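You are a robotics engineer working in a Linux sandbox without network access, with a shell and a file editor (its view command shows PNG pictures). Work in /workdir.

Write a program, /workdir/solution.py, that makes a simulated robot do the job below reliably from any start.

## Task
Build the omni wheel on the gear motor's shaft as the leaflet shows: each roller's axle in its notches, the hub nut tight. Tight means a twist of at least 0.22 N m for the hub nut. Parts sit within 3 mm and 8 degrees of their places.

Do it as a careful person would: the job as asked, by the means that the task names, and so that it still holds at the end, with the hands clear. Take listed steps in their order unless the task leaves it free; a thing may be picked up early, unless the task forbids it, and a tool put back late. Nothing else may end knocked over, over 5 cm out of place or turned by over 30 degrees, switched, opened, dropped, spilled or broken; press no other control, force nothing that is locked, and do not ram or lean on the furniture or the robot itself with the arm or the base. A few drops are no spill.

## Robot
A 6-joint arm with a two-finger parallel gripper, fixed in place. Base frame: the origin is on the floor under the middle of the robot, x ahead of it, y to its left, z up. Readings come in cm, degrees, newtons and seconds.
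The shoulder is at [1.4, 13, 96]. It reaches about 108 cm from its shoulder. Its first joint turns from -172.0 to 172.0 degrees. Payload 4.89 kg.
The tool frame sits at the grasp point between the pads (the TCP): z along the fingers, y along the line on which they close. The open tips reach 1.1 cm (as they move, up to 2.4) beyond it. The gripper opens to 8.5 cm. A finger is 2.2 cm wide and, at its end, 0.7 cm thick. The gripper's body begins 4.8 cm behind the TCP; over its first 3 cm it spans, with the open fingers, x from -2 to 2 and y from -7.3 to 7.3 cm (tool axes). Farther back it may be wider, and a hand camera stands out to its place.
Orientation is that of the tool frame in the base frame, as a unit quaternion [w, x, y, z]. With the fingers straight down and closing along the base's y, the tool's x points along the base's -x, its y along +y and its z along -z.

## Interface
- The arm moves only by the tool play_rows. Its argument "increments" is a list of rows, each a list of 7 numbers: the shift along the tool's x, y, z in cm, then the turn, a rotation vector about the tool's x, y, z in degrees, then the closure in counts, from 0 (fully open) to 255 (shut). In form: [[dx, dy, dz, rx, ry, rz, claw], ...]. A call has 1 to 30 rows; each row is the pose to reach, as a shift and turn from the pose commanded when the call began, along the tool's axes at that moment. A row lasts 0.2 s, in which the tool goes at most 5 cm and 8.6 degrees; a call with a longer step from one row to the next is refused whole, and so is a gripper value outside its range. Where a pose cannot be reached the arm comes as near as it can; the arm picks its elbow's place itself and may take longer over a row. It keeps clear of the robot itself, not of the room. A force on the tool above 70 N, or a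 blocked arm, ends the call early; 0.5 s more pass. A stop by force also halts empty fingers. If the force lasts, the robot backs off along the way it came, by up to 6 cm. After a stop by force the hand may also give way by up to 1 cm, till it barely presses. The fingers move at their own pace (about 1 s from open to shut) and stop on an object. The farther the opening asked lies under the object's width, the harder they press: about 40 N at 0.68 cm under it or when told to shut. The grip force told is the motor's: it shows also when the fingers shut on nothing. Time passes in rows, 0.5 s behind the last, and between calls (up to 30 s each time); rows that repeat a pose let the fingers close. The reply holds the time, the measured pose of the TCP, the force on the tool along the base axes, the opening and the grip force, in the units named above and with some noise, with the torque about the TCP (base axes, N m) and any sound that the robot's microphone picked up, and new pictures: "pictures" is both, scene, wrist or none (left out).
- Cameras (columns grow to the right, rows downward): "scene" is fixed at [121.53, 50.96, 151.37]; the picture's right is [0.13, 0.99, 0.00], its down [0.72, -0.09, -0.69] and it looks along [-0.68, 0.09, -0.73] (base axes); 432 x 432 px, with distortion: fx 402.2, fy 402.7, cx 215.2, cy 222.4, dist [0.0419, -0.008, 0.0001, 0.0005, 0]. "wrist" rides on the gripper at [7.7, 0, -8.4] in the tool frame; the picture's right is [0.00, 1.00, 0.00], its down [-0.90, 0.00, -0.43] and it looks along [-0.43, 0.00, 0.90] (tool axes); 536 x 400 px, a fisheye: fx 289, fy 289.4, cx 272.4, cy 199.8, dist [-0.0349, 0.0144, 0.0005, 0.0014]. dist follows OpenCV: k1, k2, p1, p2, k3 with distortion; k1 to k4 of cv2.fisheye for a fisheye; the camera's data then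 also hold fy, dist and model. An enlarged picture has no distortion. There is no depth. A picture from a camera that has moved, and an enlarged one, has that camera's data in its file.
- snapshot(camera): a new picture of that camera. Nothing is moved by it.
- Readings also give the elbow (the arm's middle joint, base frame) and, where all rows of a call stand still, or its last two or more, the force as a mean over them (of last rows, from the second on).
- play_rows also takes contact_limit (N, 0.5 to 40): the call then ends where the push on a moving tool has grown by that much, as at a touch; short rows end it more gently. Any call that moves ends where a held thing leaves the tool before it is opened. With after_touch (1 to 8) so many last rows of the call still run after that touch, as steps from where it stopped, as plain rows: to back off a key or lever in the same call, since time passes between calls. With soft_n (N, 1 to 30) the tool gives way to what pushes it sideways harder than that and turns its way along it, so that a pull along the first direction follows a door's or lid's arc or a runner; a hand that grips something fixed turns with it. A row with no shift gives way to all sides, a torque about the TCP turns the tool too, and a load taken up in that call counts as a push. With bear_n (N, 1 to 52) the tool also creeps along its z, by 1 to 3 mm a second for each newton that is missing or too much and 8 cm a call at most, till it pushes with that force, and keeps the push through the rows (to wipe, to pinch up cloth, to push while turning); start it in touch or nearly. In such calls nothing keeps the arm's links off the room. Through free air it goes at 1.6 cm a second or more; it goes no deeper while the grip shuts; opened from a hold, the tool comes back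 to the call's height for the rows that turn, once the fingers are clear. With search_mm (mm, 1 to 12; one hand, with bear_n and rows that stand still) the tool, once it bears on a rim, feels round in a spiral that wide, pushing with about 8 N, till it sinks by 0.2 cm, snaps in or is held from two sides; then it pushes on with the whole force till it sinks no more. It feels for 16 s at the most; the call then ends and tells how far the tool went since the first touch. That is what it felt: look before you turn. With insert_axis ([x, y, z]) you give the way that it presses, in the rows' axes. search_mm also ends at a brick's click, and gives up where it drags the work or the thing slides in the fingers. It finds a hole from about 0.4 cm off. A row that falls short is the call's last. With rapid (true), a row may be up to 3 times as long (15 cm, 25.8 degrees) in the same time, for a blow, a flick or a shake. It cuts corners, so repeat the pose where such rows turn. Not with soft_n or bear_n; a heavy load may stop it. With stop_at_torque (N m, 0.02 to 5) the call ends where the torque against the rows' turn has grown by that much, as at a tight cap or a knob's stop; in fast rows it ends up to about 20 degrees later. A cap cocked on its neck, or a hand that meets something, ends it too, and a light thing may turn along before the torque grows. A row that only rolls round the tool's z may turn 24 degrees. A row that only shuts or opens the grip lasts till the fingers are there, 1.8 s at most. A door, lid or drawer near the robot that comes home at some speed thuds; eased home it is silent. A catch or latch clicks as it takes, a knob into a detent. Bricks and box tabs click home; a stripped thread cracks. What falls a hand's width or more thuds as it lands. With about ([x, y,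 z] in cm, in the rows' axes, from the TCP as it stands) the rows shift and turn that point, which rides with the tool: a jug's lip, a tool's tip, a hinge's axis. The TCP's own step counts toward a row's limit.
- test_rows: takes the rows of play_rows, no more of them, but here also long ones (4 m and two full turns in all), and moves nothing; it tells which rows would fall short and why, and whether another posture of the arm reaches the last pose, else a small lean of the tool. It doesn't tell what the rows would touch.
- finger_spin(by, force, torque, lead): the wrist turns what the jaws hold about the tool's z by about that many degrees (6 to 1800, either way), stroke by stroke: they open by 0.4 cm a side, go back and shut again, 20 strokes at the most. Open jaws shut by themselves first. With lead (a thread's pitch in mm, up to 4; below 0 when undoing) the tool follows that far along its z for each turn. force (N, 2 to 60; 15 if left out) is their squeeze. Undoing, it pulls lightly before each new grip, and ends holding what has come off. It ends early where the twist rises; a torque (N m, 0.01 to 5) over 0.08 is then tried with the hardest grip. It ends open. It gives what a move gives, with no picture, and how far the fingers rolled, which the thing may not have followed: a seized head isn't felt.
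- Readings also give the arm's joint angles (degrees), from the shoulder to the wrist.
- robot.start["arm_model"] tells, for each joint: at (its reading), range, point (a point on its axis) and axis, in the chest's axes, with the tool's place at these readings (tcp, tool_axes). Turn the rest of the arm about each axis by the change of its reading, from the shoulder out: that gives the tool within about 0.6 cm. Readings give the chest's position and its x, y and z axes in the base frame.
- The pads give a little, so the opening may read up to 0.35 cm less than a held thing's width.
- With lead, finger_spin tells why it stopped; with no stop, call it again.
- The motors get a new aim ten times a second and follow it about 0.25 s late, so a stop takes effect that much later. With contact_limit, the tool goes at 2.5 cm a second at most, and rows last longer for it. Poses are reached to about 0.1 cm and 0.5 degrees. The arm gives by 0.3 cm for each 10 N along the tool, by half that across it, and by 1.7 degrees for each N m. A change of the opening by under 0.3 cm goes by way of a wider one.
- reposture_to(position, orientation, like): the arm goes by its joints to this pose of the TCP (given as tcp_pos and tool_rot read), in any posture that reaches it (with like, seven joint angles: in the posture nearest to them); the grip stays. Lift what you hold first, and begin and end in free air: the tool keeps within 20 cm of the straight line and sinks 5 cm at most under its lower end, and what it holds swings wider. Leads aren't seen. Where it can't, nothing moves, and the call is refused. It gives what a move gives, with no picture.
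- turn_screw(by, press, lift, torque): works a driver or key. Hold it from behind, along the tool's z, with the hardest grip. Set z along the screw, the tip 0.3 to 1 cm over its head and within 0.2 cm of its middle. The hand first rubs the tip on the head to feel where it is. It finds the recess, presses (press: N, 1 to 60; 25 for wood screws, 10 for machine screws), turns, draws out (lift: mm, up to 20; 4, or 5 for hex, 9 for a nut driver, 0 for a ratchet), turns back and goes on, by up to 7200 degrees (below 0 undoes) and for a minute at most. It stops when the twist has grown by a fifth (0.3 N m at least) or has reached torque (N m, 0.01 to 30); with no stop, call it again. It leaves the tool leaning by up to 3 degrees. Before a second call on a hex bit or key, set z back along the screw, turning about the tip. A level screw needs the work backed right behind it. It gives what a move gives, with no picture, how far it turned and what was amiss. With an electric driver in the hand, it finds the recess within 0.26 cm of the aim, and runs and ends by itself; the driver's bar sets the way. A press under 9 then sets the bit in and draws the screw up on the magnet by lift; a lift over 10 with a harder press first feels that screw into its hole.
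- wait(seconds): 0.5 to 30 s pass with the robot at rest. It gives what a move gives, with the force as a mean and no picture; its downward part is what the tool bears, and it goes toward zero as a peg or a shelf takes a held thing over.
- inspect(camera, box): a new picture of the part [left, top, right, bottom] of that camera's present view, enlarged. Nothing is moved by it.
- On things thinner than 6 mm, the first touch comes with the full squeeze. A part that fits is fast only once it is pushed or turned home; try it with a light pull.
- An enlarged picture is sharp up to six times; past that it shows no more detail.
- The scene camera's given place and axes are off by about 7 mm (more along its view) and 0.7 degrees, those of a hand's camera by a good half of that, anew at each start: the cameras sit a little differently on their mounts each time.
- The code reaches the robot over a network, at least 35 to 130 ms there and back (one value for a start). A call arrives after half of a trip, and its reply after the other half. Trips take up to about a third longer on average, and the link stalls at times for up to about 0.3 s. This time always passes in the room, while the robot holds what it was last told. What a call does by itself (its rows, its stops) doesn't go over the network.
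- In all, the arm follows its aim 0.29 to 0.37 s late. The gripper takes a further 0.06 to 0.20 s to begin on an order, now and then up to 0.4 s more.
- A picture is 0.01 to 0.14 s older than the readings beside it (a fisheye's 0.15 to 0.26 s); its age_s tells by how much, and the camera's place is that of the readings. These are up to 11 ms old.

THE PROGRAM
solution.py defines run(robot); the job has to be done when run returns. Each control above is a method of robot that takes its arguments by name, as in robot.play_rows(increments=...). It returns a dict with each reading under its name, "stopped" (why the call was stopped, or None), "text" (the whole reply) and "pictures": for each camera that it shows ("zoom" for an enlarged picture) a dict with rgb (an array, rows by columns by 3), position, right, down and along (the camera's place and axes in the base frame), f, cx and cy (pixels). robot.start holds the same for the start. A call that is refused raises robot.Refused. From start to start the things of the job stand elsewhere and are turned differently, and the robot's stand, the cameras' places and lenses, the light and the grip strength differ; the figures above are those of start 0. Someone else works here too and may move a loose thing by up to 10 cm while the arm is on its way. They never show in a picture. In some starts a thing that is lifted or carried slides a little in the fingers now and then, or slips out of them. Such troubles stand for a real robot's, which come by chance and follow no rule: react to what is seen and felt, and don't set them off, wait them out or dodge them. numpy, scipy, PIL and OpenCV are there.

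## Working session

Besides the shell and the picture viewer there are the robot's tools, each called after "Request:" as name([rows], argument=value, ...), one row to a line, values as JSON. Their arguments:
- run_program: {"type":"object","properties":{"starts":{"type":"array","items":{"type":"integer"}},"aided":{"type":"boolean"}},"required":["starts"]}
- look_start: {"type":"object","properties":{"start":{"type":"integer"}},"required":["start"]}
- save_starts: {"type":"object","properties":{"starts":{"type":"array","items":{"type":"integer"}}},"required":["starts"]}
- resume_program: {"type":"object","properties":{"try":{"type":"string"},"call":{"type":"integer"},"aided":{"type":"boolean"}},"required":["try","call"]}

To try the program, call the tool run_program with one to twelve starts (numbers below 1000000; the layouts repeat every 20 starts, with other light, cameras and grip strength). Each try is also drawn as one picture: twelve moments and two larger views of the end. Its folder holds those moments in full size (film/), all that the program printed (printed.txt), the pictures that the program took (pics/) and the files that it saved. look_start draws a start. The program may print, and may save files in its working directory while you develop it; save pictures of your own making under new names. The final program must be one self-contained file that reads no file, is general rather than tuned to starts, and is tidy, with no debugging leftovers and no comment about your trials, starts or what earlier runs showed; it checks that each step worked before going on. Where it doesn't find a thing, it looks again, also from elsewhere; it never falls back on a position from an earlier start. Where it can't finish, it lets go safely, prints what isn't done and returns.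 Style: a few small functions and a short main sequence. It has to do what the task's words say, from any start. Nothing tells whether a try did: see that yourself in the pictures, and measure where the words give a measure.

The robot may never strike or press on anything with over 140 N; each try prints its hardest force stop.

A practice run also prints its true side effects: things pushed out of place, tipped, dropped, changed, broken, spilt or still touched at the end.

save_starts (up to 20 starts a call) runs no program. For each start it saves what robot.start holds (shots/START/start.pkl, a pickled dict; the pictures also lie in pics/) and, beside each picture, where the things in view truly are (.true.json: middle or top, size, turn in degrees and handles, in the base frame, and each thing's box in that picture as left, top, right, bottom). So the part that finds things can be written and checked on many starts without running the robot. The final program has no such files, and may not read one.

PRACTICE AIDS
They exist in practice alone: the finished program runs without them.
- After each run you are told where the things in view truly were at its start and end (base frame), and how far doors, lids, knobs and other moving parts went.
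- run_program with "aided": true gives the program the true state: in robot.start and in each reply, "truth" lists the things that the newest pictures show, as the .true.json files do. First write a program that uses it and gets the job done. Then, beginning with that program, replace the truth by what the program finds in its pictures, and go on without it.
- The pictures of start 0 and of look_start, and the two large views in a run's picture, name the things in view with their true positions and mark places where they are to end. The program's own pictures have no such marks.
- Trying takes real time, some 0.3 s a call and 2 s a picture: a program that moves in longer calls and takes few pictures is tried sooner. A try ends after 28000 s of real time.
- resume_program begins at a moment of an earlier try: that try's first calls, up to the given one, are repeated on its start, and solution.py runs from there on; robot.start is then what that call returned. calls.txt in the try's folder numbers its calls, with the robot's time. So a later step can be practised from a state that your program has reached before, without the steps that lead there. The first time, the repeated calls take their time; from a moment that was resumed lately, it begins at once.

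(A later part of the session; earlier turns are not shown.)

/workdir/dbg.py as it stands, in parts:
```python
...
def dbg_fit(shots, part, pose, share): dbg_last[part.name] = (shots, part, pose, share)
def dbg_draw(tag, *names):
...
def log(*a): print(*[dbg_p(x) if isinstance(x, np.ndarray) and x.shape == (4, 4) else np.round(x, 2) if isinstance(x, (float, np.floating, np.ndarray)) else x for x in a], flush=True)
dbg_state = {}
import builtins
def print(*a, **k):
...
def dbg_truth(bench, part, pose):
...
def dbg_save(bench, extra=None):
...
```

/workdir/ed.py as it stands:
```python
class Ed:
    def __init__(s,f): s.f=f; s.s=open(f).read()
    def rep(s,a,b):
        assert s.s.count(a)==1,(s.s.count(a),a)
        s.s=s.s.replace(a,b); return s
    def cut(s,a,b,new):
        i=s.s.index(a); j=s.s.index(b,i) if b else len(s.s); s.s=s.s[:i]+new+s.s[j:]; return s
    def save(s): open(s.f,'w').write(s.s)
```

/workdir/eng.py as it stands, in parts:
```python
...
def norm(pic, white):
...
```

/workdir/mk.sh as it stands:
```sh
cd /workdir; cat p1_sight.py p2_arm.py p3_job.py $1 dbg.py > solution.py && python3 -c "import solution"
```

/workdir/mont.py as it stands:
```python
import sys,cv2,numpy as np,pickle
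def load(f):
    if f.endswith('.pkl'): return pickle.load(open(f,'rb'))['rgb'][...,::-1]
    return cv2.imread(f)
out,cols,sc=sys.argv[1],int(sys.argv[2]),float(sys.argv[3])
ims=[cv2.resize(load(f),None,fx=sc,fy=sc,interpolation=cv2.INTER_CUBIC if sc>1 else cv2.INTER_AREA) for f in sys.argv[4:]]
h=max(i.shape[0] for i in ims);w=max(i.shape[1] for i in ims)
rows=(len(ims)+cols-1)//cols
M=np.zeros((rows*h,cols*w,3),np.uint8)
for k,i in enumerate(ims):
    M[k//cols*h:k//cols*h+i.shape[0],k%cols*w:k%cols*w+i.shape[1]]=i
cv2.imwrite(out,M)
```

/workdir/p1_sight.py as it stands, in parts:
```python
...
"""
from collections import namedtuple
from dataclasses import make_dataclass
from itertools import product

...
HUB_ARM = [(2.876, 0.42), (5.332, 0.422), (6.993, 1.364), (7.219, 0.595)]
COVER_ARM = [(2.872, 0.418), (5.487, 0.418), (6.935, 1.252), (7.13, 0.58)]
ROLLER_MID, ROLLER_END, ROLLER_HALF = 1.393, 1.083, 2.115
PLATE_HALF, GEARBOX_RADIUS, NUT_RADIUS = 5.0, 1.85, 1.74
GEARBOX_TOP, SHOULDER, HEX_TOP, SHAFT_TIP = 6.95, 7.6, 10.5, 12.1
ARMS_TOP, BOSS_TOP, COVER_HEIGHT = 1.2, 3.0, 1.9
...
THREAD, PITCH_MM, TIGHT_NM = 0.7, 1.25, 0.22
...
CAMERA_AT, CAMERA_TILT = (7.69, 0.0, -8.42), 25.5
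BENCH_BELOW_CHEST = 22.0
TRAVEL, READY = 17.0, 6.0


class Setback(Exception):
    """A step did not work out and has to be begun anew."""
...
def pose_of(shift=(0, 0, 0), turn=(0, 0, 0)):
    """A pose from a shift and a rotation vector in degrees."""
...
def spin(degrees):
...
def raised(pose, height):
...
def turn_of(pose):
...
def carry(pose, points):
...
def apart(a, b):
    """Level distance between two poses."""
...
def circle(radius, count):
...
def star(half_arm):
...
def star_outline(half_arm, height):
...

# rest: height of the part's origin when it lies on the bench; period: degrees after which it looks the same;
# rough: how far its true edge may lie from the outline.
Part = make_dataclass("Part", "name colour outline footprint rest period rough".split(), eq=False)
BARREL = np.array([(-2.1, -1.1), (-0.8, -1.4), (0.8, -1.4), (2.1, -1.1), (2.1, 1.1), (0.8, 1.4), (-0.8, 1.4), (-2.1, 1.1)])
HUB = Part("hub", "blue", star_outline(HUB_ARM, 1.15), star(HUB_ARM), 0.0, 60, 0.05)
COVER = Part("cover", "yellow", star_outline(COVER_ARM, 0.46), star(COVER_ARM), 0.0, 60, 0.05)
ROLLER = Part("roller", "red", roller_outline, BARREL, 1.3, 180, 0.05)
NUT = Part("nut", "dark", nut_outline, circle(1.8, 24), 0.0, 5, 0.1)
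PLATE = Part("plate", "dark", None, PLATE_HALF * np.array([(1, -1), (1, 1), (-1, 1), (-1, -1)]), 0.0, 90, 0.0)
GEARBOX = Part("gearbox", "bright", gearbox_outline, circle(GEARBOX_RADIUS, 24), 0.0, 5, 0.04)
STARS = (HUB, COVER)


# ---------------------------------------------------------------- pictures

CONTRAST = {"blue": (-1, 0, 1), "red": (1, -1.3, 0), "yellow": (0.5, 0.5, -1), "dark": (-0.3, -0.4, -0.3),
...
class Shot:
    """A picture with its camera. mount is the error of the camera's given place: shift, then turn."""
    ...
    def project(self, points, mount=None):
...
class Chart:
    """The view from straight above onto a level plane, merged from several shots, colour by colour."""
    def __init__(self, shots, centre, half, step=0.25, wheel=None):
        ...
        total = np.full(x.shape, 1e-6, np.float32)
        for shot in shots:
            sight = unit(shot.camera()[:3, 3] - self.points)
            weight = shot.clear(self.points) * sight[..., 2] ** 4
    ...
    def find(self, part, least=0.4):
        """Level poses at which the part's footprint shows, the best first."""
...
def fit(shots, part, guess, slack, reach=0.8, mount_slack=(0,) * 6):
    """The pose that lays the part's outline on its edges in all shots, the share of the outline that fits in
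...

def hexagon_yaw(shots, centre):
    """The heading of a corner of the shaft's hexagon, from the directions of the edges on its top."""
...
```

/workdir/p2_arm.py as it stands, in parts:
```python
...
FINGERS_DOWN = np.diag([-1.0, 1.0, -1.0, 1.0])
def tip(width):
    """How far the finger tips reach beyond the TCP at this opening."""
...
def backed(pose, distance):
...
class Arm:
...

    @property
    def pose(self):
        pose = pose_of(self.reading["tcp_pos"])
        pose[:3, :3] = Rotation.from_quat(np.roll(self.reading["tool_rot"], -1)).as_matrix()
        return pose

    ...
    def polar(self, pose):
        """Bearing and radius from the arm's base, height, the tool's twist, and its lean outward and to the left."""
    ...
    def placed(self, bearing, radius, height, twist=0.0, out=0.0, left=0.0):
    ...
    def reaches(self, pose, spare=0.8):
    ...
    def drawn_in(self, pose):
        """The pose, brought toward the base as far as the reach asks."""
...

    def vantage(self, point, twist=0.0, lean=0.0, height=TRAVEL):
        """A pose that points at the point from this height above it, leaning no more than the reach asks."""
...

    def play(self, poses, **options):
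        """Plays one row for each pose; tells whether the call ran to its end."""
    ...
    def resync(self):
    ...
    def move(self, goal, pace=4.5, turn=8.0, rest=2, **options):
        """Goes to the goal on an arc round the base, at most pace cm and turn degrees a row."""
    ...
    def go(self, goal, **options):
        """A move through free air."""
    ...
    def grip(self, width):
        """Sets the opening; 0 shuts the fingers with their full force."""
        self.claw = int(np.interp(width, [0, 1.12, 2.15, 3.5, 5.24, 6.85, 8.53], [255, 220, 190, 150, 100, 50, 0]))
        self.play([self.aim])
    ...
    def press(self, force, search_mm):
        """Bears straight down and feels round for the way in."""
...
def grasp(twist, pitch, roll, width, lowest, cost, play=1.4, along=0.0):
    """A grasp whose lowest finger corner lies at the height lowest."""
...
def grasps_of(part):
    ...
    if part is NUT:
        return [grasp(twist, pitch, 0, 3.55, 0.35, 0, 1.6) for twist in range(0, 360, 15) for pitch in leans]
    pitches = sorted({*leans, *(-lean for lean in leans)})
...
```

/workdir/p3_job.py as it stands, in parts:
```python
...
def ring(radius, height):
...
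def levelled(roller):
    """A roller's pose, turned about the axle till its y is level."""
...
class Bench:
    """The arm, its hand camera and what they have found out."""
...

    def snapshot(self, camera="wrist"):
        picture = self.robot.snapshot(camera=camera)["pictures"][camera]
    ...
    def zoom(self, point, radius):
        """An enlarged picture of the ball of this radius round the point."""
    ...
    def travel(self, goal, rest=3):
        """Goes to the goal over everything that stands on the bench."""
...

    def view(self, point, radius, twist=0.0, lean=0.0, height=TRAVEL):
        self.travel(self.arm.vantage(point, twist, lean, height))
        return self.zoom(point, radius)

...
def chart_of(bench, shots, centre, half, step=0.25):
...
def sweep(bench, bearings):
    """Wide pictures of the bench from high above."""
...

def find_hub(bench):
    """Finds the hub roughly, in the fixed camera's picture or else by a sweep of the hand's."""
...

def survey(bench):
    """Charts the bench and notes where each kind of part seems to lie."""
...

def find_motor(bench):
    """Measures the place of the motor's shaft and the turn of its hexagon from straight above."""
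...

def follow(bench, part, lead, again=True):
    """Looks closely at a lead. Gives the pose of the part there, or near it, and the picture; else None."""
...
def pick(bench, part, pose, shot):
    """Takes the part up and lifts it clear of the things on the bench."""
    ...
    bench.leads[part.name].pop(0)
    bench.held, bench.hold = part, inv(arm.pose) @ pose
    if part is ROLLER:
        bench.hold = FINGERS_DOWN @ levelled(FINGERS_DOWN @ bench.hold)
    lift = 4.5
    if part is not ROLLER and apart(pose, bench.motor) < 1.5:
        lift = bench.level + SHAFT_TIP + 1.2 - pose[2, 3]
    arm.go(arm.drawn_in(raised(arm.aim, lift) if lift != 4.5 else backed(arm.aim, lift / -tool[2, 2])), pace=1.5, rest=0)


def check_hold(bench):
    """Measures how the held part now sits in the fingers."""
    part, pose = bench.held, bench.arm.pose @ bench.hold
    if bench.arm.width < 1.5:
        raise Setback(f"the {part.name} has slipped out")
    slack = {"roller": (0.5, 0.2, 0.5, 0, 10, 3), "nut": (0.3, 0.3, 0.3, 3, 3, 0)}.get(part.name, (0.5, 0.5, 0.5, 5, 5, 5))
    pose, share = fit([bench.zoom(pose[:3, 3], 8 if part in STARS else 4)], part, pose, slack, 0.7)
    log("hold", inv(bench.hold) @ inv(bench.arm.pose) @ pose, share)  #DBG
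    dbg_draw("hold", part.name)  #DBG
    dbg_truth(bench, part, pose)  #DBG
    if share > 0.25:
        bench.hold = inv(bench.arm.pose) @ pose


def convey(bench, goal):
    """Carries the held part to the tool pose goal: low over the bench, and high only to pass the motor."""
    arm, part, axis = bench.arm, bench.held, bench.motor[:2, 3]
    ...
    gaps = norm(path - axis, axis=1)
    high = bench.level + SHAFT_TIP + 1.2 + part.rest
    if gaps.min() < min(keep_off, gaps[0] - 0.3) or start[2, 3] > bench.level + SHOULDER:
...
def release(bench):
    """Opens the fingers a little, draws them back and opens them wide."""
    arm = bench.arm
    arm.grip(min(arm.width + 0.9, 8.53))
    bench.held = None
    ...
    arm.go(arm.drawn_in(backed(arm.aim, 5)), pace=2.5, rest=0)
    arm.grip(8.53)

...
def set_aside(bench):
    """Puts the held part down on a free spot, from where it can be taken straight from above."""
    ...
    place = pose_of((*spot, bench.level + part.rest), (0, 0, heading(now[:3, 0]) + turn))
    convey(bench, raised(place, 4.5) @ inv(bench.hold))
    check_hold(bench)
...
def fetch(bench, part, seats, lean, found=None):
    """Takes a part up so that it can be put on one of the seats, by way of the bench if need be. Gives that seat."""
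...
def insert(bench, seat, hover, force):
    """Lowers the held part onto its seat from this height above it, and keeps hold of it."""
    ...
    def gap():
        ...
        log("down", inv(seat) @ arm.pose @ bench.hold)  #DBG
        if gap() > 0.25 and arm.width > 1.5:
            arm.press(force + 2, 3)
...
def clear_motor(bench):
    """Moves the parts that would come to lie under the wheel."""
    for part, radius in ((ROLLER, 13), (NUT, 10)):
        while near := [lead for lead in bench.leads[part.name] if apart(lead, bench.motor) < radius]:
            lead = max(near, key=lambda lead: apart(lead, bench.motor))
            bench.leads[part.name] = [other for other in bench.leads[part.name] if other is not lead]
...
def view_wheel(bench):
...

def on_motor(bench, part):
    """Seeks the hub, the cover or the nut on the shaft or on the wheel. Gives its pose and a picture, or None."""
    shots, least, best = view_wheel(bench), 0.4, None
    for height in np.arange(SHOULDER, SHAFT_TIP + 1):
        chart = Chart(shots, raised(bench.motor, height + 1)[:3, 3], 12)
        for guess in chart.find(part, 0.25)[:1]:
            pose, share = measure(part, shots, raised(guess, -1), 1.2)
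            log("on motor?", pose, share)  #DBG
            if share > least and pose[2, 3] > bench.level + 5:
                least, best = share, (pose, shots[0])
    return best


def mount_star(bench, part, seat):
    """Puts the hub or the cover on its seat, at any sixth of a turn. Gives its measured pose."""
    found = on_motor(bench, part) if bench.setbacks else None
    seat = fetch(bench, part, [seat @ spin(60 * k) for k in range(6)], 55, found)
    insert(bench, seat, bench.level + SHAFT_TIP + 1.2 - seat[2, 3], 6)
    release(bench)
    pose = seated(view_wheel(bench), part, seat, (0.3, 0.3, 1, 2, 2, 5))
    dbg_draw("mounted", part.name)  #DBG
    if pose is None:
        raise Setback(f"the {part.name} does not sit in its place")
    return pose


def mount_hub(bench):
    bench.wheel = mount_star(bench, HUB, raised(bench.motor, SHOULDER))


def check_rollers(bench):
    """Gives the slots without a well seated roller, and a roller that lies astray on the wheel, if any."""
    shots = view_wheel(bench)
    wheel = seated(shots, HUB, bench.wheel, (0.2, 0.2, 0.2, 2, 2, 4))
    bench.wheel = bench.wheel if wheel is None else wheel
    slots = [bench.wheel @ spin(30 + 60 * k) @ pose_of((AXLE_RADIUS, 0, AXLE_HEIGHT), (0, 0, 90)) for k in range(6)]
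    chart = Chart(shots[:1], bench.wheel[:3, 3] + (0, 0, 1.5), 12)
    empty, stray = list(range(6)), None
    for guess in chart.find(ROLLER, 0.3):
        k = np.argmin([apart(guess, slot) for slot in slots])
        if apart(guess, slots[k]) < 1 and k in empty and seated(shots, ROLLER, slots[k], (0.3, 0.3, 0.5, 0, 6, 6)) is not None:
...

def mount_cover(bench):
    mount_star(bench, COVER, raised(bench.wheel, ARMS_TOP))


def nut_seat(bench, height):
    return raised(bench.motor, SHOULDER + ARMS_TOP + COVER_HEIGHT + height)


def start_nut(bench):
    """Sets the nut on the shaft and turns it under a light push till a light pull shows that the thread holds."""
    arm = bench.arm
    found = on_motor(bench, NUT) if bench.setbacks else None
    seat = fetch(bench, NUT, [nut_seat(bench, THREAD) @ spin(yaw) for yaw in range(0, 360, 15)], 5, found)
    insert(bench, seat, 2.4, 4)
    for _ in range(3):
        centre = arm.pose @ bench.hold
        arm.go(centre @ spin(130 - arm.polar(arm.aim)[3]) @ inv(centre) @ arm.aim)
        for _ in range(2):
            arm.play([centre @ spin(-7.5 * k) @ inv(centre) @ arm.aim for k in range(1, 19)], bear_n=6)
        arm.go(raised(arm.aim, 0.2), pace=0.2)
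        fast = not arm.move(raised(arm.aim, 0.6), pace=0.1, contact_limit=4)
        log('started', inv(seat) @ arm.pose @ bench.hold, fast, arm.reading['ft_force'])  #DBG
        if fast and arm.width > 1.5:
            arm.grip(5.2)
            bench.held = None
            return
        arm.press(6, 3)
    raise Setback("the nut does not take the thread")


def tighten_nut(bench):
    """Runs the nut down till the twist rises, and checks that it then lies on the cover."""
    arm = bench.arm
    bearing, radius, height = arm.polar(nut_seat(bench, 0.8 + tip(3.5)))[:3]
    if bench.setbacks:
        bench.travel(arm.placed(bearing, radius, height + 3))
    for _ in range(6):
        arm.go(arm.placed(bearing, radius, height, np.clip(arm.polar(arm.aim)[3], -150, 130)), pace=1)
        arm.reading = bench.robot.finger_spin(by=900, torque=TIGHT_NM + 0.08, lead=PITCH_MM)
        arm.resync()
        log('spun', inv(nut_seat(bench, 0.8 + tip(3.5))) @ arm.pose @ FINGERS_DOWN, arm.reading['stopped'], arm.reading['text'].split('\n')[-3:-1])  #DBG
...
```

```bash
cd /workdir && for s in 1 3 5 7 8; do grep -A20 'STEP start_nut' runs/014_start$s/log.txt | grep -A1 -E '^(hold|close|down|pressed)' | grep -v -E '^--|t=' | cut -c1-100 | tr '\n' ';'; echo; done; python3 mont.py v/m.png 3 0.9 $(for s in 1 3 5 7 8; do ls runs/014_start$s/dbg/*hold.jpg | tail -1; done)
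```

```text
close [78.89 56.76 73.76 | -0.0 0.6 -0.6] 1.0;      truth err [ 0.1   0.17 -0.24] yaw -2.0 tilt 0;hold [-0.04 0.05 0.06 | -0.0 -0.9 0.2] 0.76;      truth err [ 0.1   0.18 -0.23] yaw -1.7 tilt 1;close [77.31 48.24 73.95 | 0.0 0.6 1.1] 1.0;      truth err [ 0.02  0.02 -0.05] yaw 2.0 tilt 0;hold [0.06 0.04 -0.13 | -0.0 0.1 -1.8] 0.75;
close [77.12 59.66 73.80 | -0.0 2.1 -1.6] 1.0;      truth err [ 0.04  0.08 -0.2 ] yaw -0.0 tilt 0;hold [0.02 0.03 -0.03 | -0.0 -1.8 0.8] 0.77;      truth err [ 0.09  0.09 -0.17] yaw -0.8 tilt 2;close [67.72 60.12 73.82 | 0.0 -0.2 -1.2] 0.97;      truth err [ 0.01  0.03 -0.18] yaw 0.0 tilt 0;close [67.71 60.10 73.85 | 0.0 -0.4 -1.7] 0.99;      truth err [ 0.01  0.02 -0.15] yaw 0.0 tilt 0;
close [90.69 57.51 73.98 | -0.0 1.7 -1.6] 0.99;      truth err [ 0.02 -0.07 -0.02] yaw 1.0 tilt 0;hold [0.18 0.03 -0.02 | -0.0 -1.5 1.3] 0.78;      truth err [ 0.08 -0.   -0.04] yaw -0.3 tilt 2;close [75.85 43.59 73.94 | -0.0 1.7 -0.0] 0.85;      truth err [-0.03 -0.01 -0.06] yaw 2.0 tilt 0;close [75.81 43.54 74.08 | -0.0 1.3 -0.2] 0.82;      truth err [-0.07 -0.05  0.08] yaw 2.0 tilt 0;
close [67.47 60.12 73.92 | 0.0 0.7 0.4] 1.0;      truth err [-0.02  0.02 -0.08] yaw 2.0 tilt 0;close [67.48 60.12 73.85 | 0.0 1.3 -0.8] 1.0;      truth err [-0.    0.03 -0.15] yaw 2.0 tilt 0;hold [0.01 0.12 -0.04 | -0.0 -0.9 0.1] 0.75;      truth err [ 0.01  0.14 -0.13] yaw 2.1 tilt 2;down [0.07 0.09 -0.08 | 0.1 -0.2 0.0];
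close [56.97 74.89 73.88 | -0.0 0.6 -1.1] 0.86;      truth err [-0.03  0.1  -0.12] yaw -1.0 tilt 0;close [56.96 74.85 73.87 | -0.0 0.9 -2.2] 0.81;      truth err [-0.03  0.08 -0.13] yaw -1.0 tilt 0;hold [-0.02 0.09 0.01 | -0.0 -0.9 0.9] 0.75;      truth err [ 0.02  0.13 -0.19] yaw -0.7 tilt 2;down [0.06 0.04 -0.10 | 0.1 -0.4 0.0];
```

View /workdir/v/m.png

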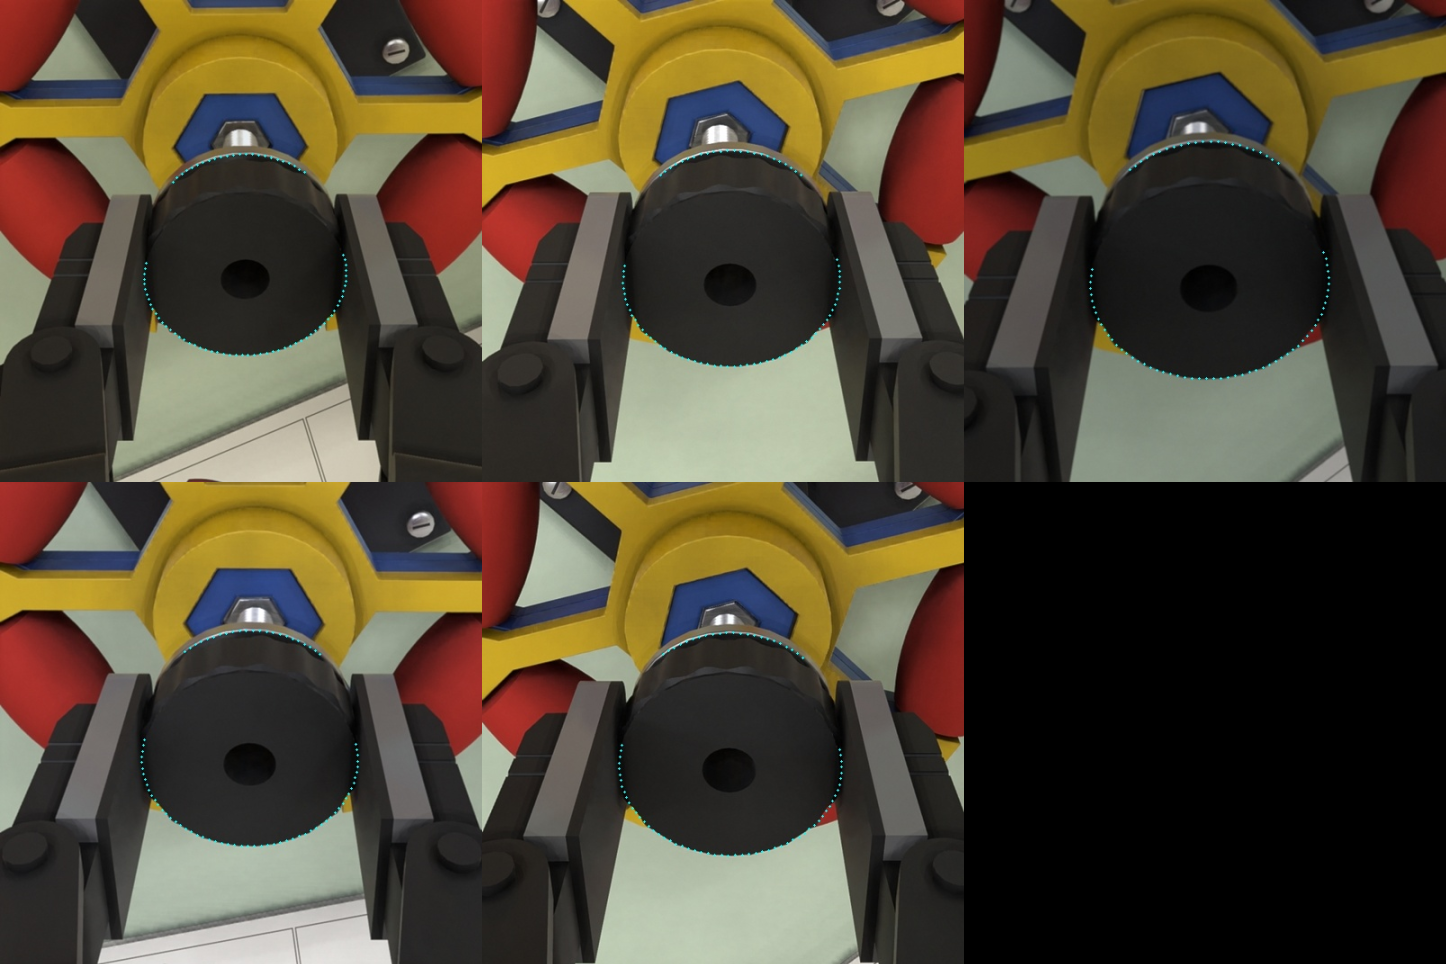

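```bash
cd /workdir && grep -A1 '^hold' v/all.txt | awk '/^hold/{l=$0; gsub(/[\[\]|]/,""); d=sqrt($2*$2+$3*$3+$4*$4)} /truth/{if (d>0.19) print l, $0}' | cut -c1-140
```

```text
hold [-0.06 0.03 -0.48 | -0.0 -0.1 0.2] 0.75       truth err [-0.01  0.03 -0.08] yaw 0.1 tilt 0
hold [0.02 0.08 -0.39 | -0.0 -2.2 0.0] 0.82       truth err [-0.02  0.01 -0.18] yaw 0.2 tilt 1
hold [0.14 0.07 -0.25 | 0.0 -0.6 -1.0] 0.74       truth err [ 0.05  0.01 -0.14] yaw 2.4 tilt 1
hold [-0.07 0.01 -0.29 | 0.0 0.5 0.0] 0.89       truth err [ 0.01 -0.01 -0.12] yaw -0.2 tilt 1
hold [-0.12 0.02 -0.49 | 0.3 0.3 0.1] 0.78       truth err [ 0.   -0.01 -0.09] yaw -0.3 tilt 0
hold [0.12 0.12 -0.24 | -0.0 0.9 -1.3] 0.78       truth err [ 0.04  0.14 -0.21] yaw -1.1 tilt 0
hold [-0.09 0.24 -0.11 | -0.2 0.0 -0.0] 0.8       truth err [-0.06 -0.   -0.08] yaw -0.6 tilt 18
hold [-0.18 -0.11 -0.01 | 0.0 0.2 1.2] 0.76       truth err [ 0.11 -0.15 -0.18] yaw -0.1 tilt 0
hold [0.08 -0.25 -0.29 | -1.9 2.2 0.1] 0.32       truth err [ 0.24 -0.16 -0.25] yaw -1.7 tilt 0
```

```bash
cd /workdir && cp p1_sight.py v/p1_v1.py && cp p2_arm.py v/p2_v1.py && cp p3_job.py v/p3_v1.py && cat > v/edit1.py <<'EOF'
import sys; sys.path.insert(0,'/workdir')
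from ed import Ed
e=Ed('p1_sight.py')
e.rep('from collections import namedtuple\n','from collections import namedtuple\nfrom contextlib import suppress\n')
e.rep('''PLATE_HALF, GEARBOX_RADIUS, NUT_RADIUS = 5.0, 1.85, 1.74''','''PLATE_HALF, GEARBOX_RADIUS, NUT_RADIUS, NUT_WIDTH = 5.0, 1.85, 1.735, 3.55''')
e.rep('''TRAVEL, READY = 17.0, 6.0
''','''OPEN = 8.53

# Heights over the bench of the empty hand and of a carried part's underside; the hand's distance before a grasp.
TRAVEL, CARRY, OVER_SHAFT, READY = 17.0, 4.5, SHAFT_TIP + 1.2, 6.0
TRIES = 7
''')
e.cut('# rest: height of','STARS = ','''# rest: height of the part's origin when it lies on the bench; period: degrees after which it looks the same;
# rough: how far its true edge may lie from the outline; slack and slide: how far it may be shifted and turned
# from where it is expected, on the bench and in the fingers.
Part = make_dataclass("Part", "name colour outline footprint rest period rough slack slide".split(), eq=False)
BARREL = np.array([(-2.1, -1.1), (-0.8, -1.4), (0.8, -1.4), (2.1, -1.1)])
SQUARE = np.array([(1, -1), (1, 1), (-1, 1), (-1, -1)])
HUB = Part("hub", "blue", star_outline(HUB_ARM, 1.15), star(HUB_ARM), 0.0, 60, 0.05,
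           (1, 1, 1, 8, 8, 6), (0.5, 0.5, 0.5, 5, 5, 5))
COVER = Part("cover", "yellow", star_outline(COVER_ARM, 0.46), star(COVER_ARM), 0.0, 60, 0.05, HUB.slack, HUB.slide)
ROLLER = Part("roller", "red", roller_outline, np.vstack([BARREL, -BARREL]), 1.3, 180, 0.05,
              (1, 1, 1, 0, 15, 15), (0.5, 0.2, 0.5, 0, 10, 3))
NUT = Part("nut", "dark", nut_outline, circle(1.8, 24), 0.0, 5, 0.1, (1, 1, 0.02, 0, 0, 0), (0.01, 0.01, 0.5, 0, 0, 0))
PLATE = Part("plate", "dark", None, PLATE_HALF * SQUARE, 0.0, 90, None, None, None)
GEARBOX = Part("gearbox", "bright", gearbox_outline, circle(GEARBOX_RADIUS, 24), 0.0, 5, 0.04, (1, 1, 0, 0, 0, 0), None)
''')
e.save()

e=Ed('p2_arm.py')
e.cut('    def vantage(','    def play(','''    def vantage(self, point, twist=0.0, lean=0.0, height=TRAVEL, aside=0.0):
        """A pose that points at the point from this height above it, leaning no more than the reach asks.
        aside shifts the hand so that its camera comes that much nearer to the line of the fingers."""
        bearing, radius = self.polar(pose_of(point))[:2]
        for out in np.arange(lean, 46, 5):
            pose = self.placed(bearing, radius, point[2], twist, out)
            pose = pose @ pose_of((-aside, 0, -height / np.cos(np.radians(out))))
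            if self.reaches(pose, 1.5):
                break
        return self.drawn_in(pose)

''')
e.rep('6.85, 8.53]','6.85, OPEN]')
e.rep('grasp(twist, pitch, 0, 3.55, 0.35, 0, 1.6)','grasp(twist, pitch, 0, NUT_WIDTH, 0.35, 0, 1.6)')
e.save()

e=Ed('p3_job.py')
e.rep('''    def view(self, point, radius, twist=0.0, lean=0.0, height=TRAVEL):
        self.travel(self.arm.vantage(point, twist, lean, height))
''','''    def view(self, point, radius, *how, **options):
        """An enlarged picture of the point from one of the arm's vantages."""
        self.travel(self.arm.vantage(point, *how, **options))
''')
e.cut('def find_hub(','def survey(','''def spot_hub(bench):
    """Where the hub roughly lies, from the fixed camera's picture or else from a sweep of the hand's."""
    found = chart_of(bench, [bench.snapshot("scene")], bench.arm.base, 115, 0.4).find(HUB, 0.45)
    if not found or bench.setbacks % 2:
        shots = sweep(bench, [(bearing, 55, 0) for bearing in range(-60, 100, 30)])
        found = chart_of(bench, shots, bench.arm.base, 115, 0.4).find(HUB, 0.5)
    if not found:
        raise Setback("the hub is not in sight")
    return found[0]


def hub_near(bench, shot, place):
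    found = chart_of(bench, [shot], place[:3, 3], 25).find(HUB, 0.5)
    if not found:
        raise Setback("the hub is not where it was seen")
    return raised(found[0], -1)


def learn_colour(bench, place):
    """Learns the bench top's colour in the hand camera, round this place. Gives the picture."""
    arm = bench.arm
    arm.go(arm.drawn_in(raised(arm.aim, max(0, bench.level + 32 - arm.aim[2, 3]))), rest=0)
    bench.travel(arm.vantage(place[:3, 3], height=30))
    shot = bench.snapshot()
    around = shot.project(carry(place, np.vstack([ring(radius, 0) for radius in (9, 11, 13)])))
    bench.colour = np.median(cv2.remap(shot.picture["rgb"], *np.float32(around.T[:, None]), cv2.INTER_LINEAR)[0], 0)
    return Shot(shot.picture, bench.colour, bench.mount)


def calibrate(bench):
    """Learns the hand camera's true place and the bench's height from several views of the hub."""
    bench.mount[:] = 0
    hub, shots, upright = spot_hub(bench), [], (1, 1, 1, 0, 0, 5)
    hub = hub_near(bench, learn_colour(bench, hub), hub)
    for how in ((0, 0, 22), (-80, 0, 17, 8), (-80, 0, 14), (-150, 10, 19), (0, 25, 14), (90, 20, 18), (100, 0, 17, 8)):
        shots.append(bench.view(hub[:3, 3] + (0, 0, 1), 10, *how))
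        hub, _ = fit(shots[-1:], HUB, hub_near(bench, shots[-1], hub), upright)
        hub, share = fit(shots, HUB, hub, upright, 1.6, (0.5,) * 6)
        log("cal", hub, share, bench.mount)  #DBG
    dbg_draw("cal", "hub")  #DBG
    dbg_truth(bench, HUB, hub)  #DBG
    if share < 0.5:
        raise Setback("the views of the hub do not agree")
    bench.level, bench.middle = hub[2, 3], hub[:3, 3]


''')
e.cut('def find_motor(','def follow(','''def measure_shaft(bench, guess):
    """The pose of the motor's shaft, x toward a corner of its hexagon, from two opposite views; None if not there."""
    shots, places = [], []
    for twist in (100, -100):
        shots.append(bench.view(raised(guess, HEX_TOP)[:3, 3], 2.6, twist, height=6, aside=CAMERA_AT[0]))
        guess, share = fit(shots[-1:], GEARBOX, guess, GEARBOX.slack, 1.2)
        log("motor", guess, share)  #DBG
        dbg_draw("motor", "gearbox")  #DBG
        if share < 0.5:
            return None
        places.append(guess[:3, 3])
    yaw = hexagon_yaw(shots, np.add(places, (0, 0, HEX_TOP)))
    log("hex", yaw, bench.arm.polar(guess)[:2], "apart", norm(places[0] - places[1]))  #DBG
    return pose_of(np.mean(places, 0), (0, 0, yaw))


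def find_motor(bench):
    survey(bench)
    for lead in bench.leads["plate"]:
        shaft = measure_shaft(bench, raised(lead, -1))
        if shaft is not None:
            bench.motor, bench.middle = shaft, shaft[:3, 3]
            bench.plate = pose_of(shaft[:3, 3], turn_of(lead))
            return
    raise Setback("the motor is not in sight")


# ---------------------------------------------------------------- picking up and putting down

def measure(part, shots, guess, reach=0.8):
    """The pose of a loose part near the guess, and the share of its outline that is seen."""
    if part is not ROLLER:
        return fit(shots, part, guess, part.slack, reach)
    tries = [fit(shots, part, guess @ pose_of(turn=(0, tilt, 0)), part.slack, reach) for tilt in (0, 20, -20)]
    pose, share = max(tries, key=lambda found: found[1])
    dbg_fit(shots, part, pose, share)  #DBG
    return levelled(pose), share


''')
e.cut('    bench.held, bench.hold = part, inv(arm.pose) @ pose','def convey(','''    bench.held, bench.hold = part, inv(arm.pose) @ pose
    bench.hold[1, 3] = 0
    if part is ROLLER:
        bench.hold = FINGERS_DOWN @ levelled(FINGERS_DOWN @ bench.hold)
    if part is not ROLLER and apart(pose, bench.motor) < 1.5:
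        lifted = raised(arm.aim, max(1, bench.level + OVER_SHAFT - pose[2, 3]))
    else:
        lifted = backed(arm.aim, CARRY / -tool[2, 2])
    arm.go(arm.drawn_in(lifted), pace=1.5, rest=0)


def check_hold(bench):
    """Measures how the held part now sits in the fingers."""
    part, pose = bench.held, bench.arm.pose @ bench.hold
    if not bench.holding:
        raise Setback(f"the {part.name} has slipped out")
    pose, share = fit([bench.zoom(pose[:3, 3], 8 if part in STARS else 4)], part, pose, part.slide, 0.7)
    log("hold", inv(bench.hold) @ inv(bench.arm.pose) @ pose, share)  #DBG
    dbg_draw("hold", part.name)  #DBG
    dbg_truth(bench, part, pose)  #DBG
    if share > 0.25:
        bench.hold = inv(bench.arm.pose) @ pose


''')
e.rep('''    def snapshot(self, camera="wrist"):''','''    @property
    def holding(self):
        return self.held is not None and self.arm.width > 1.5

    def snapshot(self, camera="wrist"):''')
e.rep('high = bench.level + SHAFT_TIP + 1.2 + part.rest','high = bench.level + OVER_SHAFT + part.rest')
e.rep('min(arm.width + 0.9, 8.53)','min(arm.width + 0.9, OPEN)').rep('arm.grip(8.53)','arm.grip(OPEN)')
e.rep('convey(bench, raised(place, 4.5) @','convey(bench, raised(place, CARRY) @')
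e.rep('if gap() > 0.25 and arm.width > 1.5:','if gap() > 0.25 and bench.holding:')
e.rep('''    """Moves the parts that would come to lie under the wheel."""
''','''    """Moves the parts that would come to lie under the wheel."""
    if bench.setbacks:
        survey(bench)
''')
e.cut('def on_motor(','def check_rollers(','''def on_motor(bench, part):
    """Seeks the hub, the cover or the nut on the shaft or on the wheel. Gives its pose and a picture, or None."""
    shots, least, best = view_wheel(bench), 0.4, None
    for height in np.arange(SHOULDER, SHAFT_TIP + 1):
        chart = Chart(shots, raised(bench.motor, height + 1)[:3, 3], 12)
        for guess in chart.find(part, 0.25)[:1]:
            pose, share = fit(shots, part, raised(guess, -1), HUB.slack, 1.2)
            log("on motor?", pose, share)  #DBG
            if share > least and pose[2, 3] > bench.level + 5:
                least, best = share, (pose, shots[0])
    dbg_draw("onmotor", part.name)  #DBG
    return best


def take_off(bench, part):
    """Puts the part back on the bench if it has been left on the motor."""
    found = on_motor(bench, part)
    if found:
        pick(bench, part, *found)
        set_aside(bench)


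def mount_star(bench, part, seat):
    """Puts the hub or the cover on its seat, at any sixth of a turn. Gives its measured pose."""
    seat = fetch(bench, part, [seat @ spin(60 * k) for k in range(6)], 55)
    insert(bench, seat, bench.level + OVER_SHAFT - seat[2, 3], 6)
    release(bench)
    pose = seated(view_wheel(bench), part, seat, (0.3, 0.3, 1, 2, 2, 5))
    dbg_draw("mounted", part.name)  #DBG
    if pose is None:
        raise Setback(f"the {part.name} does not sit in its place")
    return pose


def mount_hub(bench):
    if bench.setbacks:
        take_off(bench, HUB)
    if bench.setbacks > 1:
        find_motor(bench)
    bench.wheel = mount_star(bench, HUB, raised(bench.motor, SHOULDER))


''')
e.cut('def mount_cover(',None,'''def mount_cover(bench):
    if bench.setbacks:
        take_off(bench, COVER)
        mount_rollers(bench)
    mount_star(bench, COVER, raised(bench.wheel, ARMS_TOP))


def nut_seat(bench, height):
    return raised(bench.motor, SHOULDER + ARMS_TOP + COVER_HEIGHT + height)


def reach_round_nut(bench, twist):
    """Brings the open fingers to both sides of the nut on the shaft."""
    arm = bench.arm
    goal = arm.placed(*arm.polar(nut_seat(bench, 0.8 + tip(NUT_WIDTH)))[:3], twist)
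    arm.grip(NUT_WIDTH + 1.7)
    bench.held = None
    if norm(arm.aim[:3, 3] - goal[:3, 3]) > 1.5:
        bench.travel(raised(goal, 3))
    arm.go(goal, pace=1)


def start_nut(bench):
    """Sets the nut on the shaft and turns it under a light push till a light pull shows that the thread holds."""
    arm = bench.arm
    found = on_motor(bench, NUT) if bench.setbacks else None
    if found is None or apart(found[0], bench.motor) > 0.25:
        seats = [nut_seat(bench, THREAD) @ spin(yaw) for yaw in range(0, 360, 15)]
        insert(bench, fetch(bench, NUT, seats, 5, found), 2.4, 4)
    for _ in range(3):
        reach_round_nut(bench, 130)
        arm.grip(0)
        if abs(arm.width - NUT_WIDTH) > 0.5:
            raise Setback("the nut is not on the shaft")
        for _ in range(2):
            arm.play([arm.aim @ spin(7.5 * k) for k in range(1, 19)], bear_n=6)
        arm.go(raised(arm.aim, 0.2), pace=0.2)
        fast = not arm.move(raised(arm.aim, 0.6), pace=0.1, contact_limit=4)
        log('started', inv(nut_seat(bench, 0.8 + tip(3.55))) @ arm.pose @ FINGERS_DOWN, fast, arm.width, arm.reading['ft_force'])  #DBG
        if fast:
            return
        arm.press(6, 3)
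    raise Setback("the nut does not take the thread")


def tighten_nut(bench):
    """Runs the nut down till the twist rises, and checks that it then lies on the cover."""
    arm = bench.arm
    for _ in range(6):
        reach_round_nut(bench, np.clip(arm.polar(arm.aim)[3], -150, 130))
        arm.reading = bench.robot.finger_spin(by=900, torque=TIGHT_NM + 0.08, lead=PITCH_MM)
        arm.resync()
        log('spun', inv(nut_seat(bench, 0.8 + tip(3.5))) @ arm.pose @ FINGERS_DOWN, arm.reading['stopped'])  #DBG
        if arm.reading["stopped"]:
            break
    tight = "torque asked" in (arm.reading["stopped"] or "")
    release(bench)
    pose = seated(view_wheel(bench), NUT, nut_seat(bench, 0), (0.2, 0.2, 0.5, 2, 2, 0))
    dbg_draw("nut", "nut")  #DBG
    if not tight or pose is None:
        raise Setback("the nut is not tight on the cover")


# ---------------------------------------------------------------- the job

STEPS = {calibrate: "find the kit", find_motor: "find the motor", clear_motor: "make room for the wheel",
         mount_hub: "put the hub on the shaft", mount_rollers: "lay the six rollers in their notches",
         mount_cover: "put the cover on", start_nut: "start the nut", tighten_nut: "tighten the nut"}


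def let_go(bench):
    """Puts down what is held, if that can be done, and draws the open hand back."""
    for may_carry in (True, True, False):
        bench.arm.resync()
        with suppress(Setback, bench.robot.Refused):
            return set_aside(bench) if may_carry and bench.holding else release(bench)


def persist(bench, step):
    """Does a step, anew after each setback. Gives None when it is done, else the last setback."""
    bench.setbacks = 0
    while True:
        try:
            return step(bench)
        except (Setback, bench.robot.Refused) as setback:
            log("SETBACK", step.__name__, setback, dbg_state['calls'])  #DBG
            let_go(bench)
            bench.setbacks += 1
            if bench.setbacks == TRIES:
                return setback


def run(robot):
    bench = Bench(robot)
    for done, step in enumerate(STEPS):
        log("STEP", step.__name__, dbg_state.get('calls'))  #DBG
        dbg_save(bench)  #DBG
        trouble = persist(bench, step)
        if trouble:
            print(f"Not done: {', '.join(list(STEPS.values())[done:])}. The trouble: {trouble}.")
            break
    else:
        print("Done: the wheel is built and its nut is tight.")
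    bench.arm.move(bench.arm.drawn_in(raised(bench.arm.aim, 10)))
''')
e.save()
e=Ed('p1_sight.py')
e.rep('def hexagon_yaw(shots, centre):','def hexagon_yaw(shots, centres):').rep('''    for shot in shots:
        grey''','''    for shot, centre in zip(shots, centres):
        grey''').save()
e=Ed('dbg.py'); e.rep("dbg_state = {}","dbg_state = {'calls': 0}").save()
EOF
python3 v/edit1.py && sh mk.sh; grep -n "def spin" -A2 p1_sight.py
```

```text
50:def spin(degrees):
51-    return pose_of(turn=(0, 0, degrees))
52-
```

```bash
cd /workdir && cat > v/edit2.py <<'EOF'
import sys; sys.path.insert(0,'/workdir')
from ed import Ed
e=Ed('p3_job.py')
e.cut('def start_nut(','    for _ in range(3):\n        reach_round','''def start_nut(bench):
    """Turns the nut under a light push till a light pull shows that the thread holds."""
    arm = bench.arm
''')
e.rep('''        raise Setback("the nut is not tight on the cover")

''','''        raise Setback("the nut is not tight on the cover")


def mount_nut(bench):
    found = on_motor(bench, NUT) if bench.setbacks else None
    on_shaft = found is not None and apart(found[0], bench.motor) < 0.25
    if not on_shaft:
        seats = [nut_seat(bench, THREAD) @ spin(yaw) for yaw in range(0, 360, 15)]
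        insert(bench, fetch(bench, NUT, seats, 5, found), 2.4, 4)
    if not on_shaft or found[0][2, 3] > nut_seat(bench, 0.4)[2, 3]:
        start_nut(bench)
    tighten_nut(bench)

''')
e.rep('start_nut: "start the nut", tighten_nut: "tighten the nut"','mount_nut: "screw the nut tight"')
e.save()
EOF
python3 v/edit2.py && sh mk.sh
```

```text
(no output)
```

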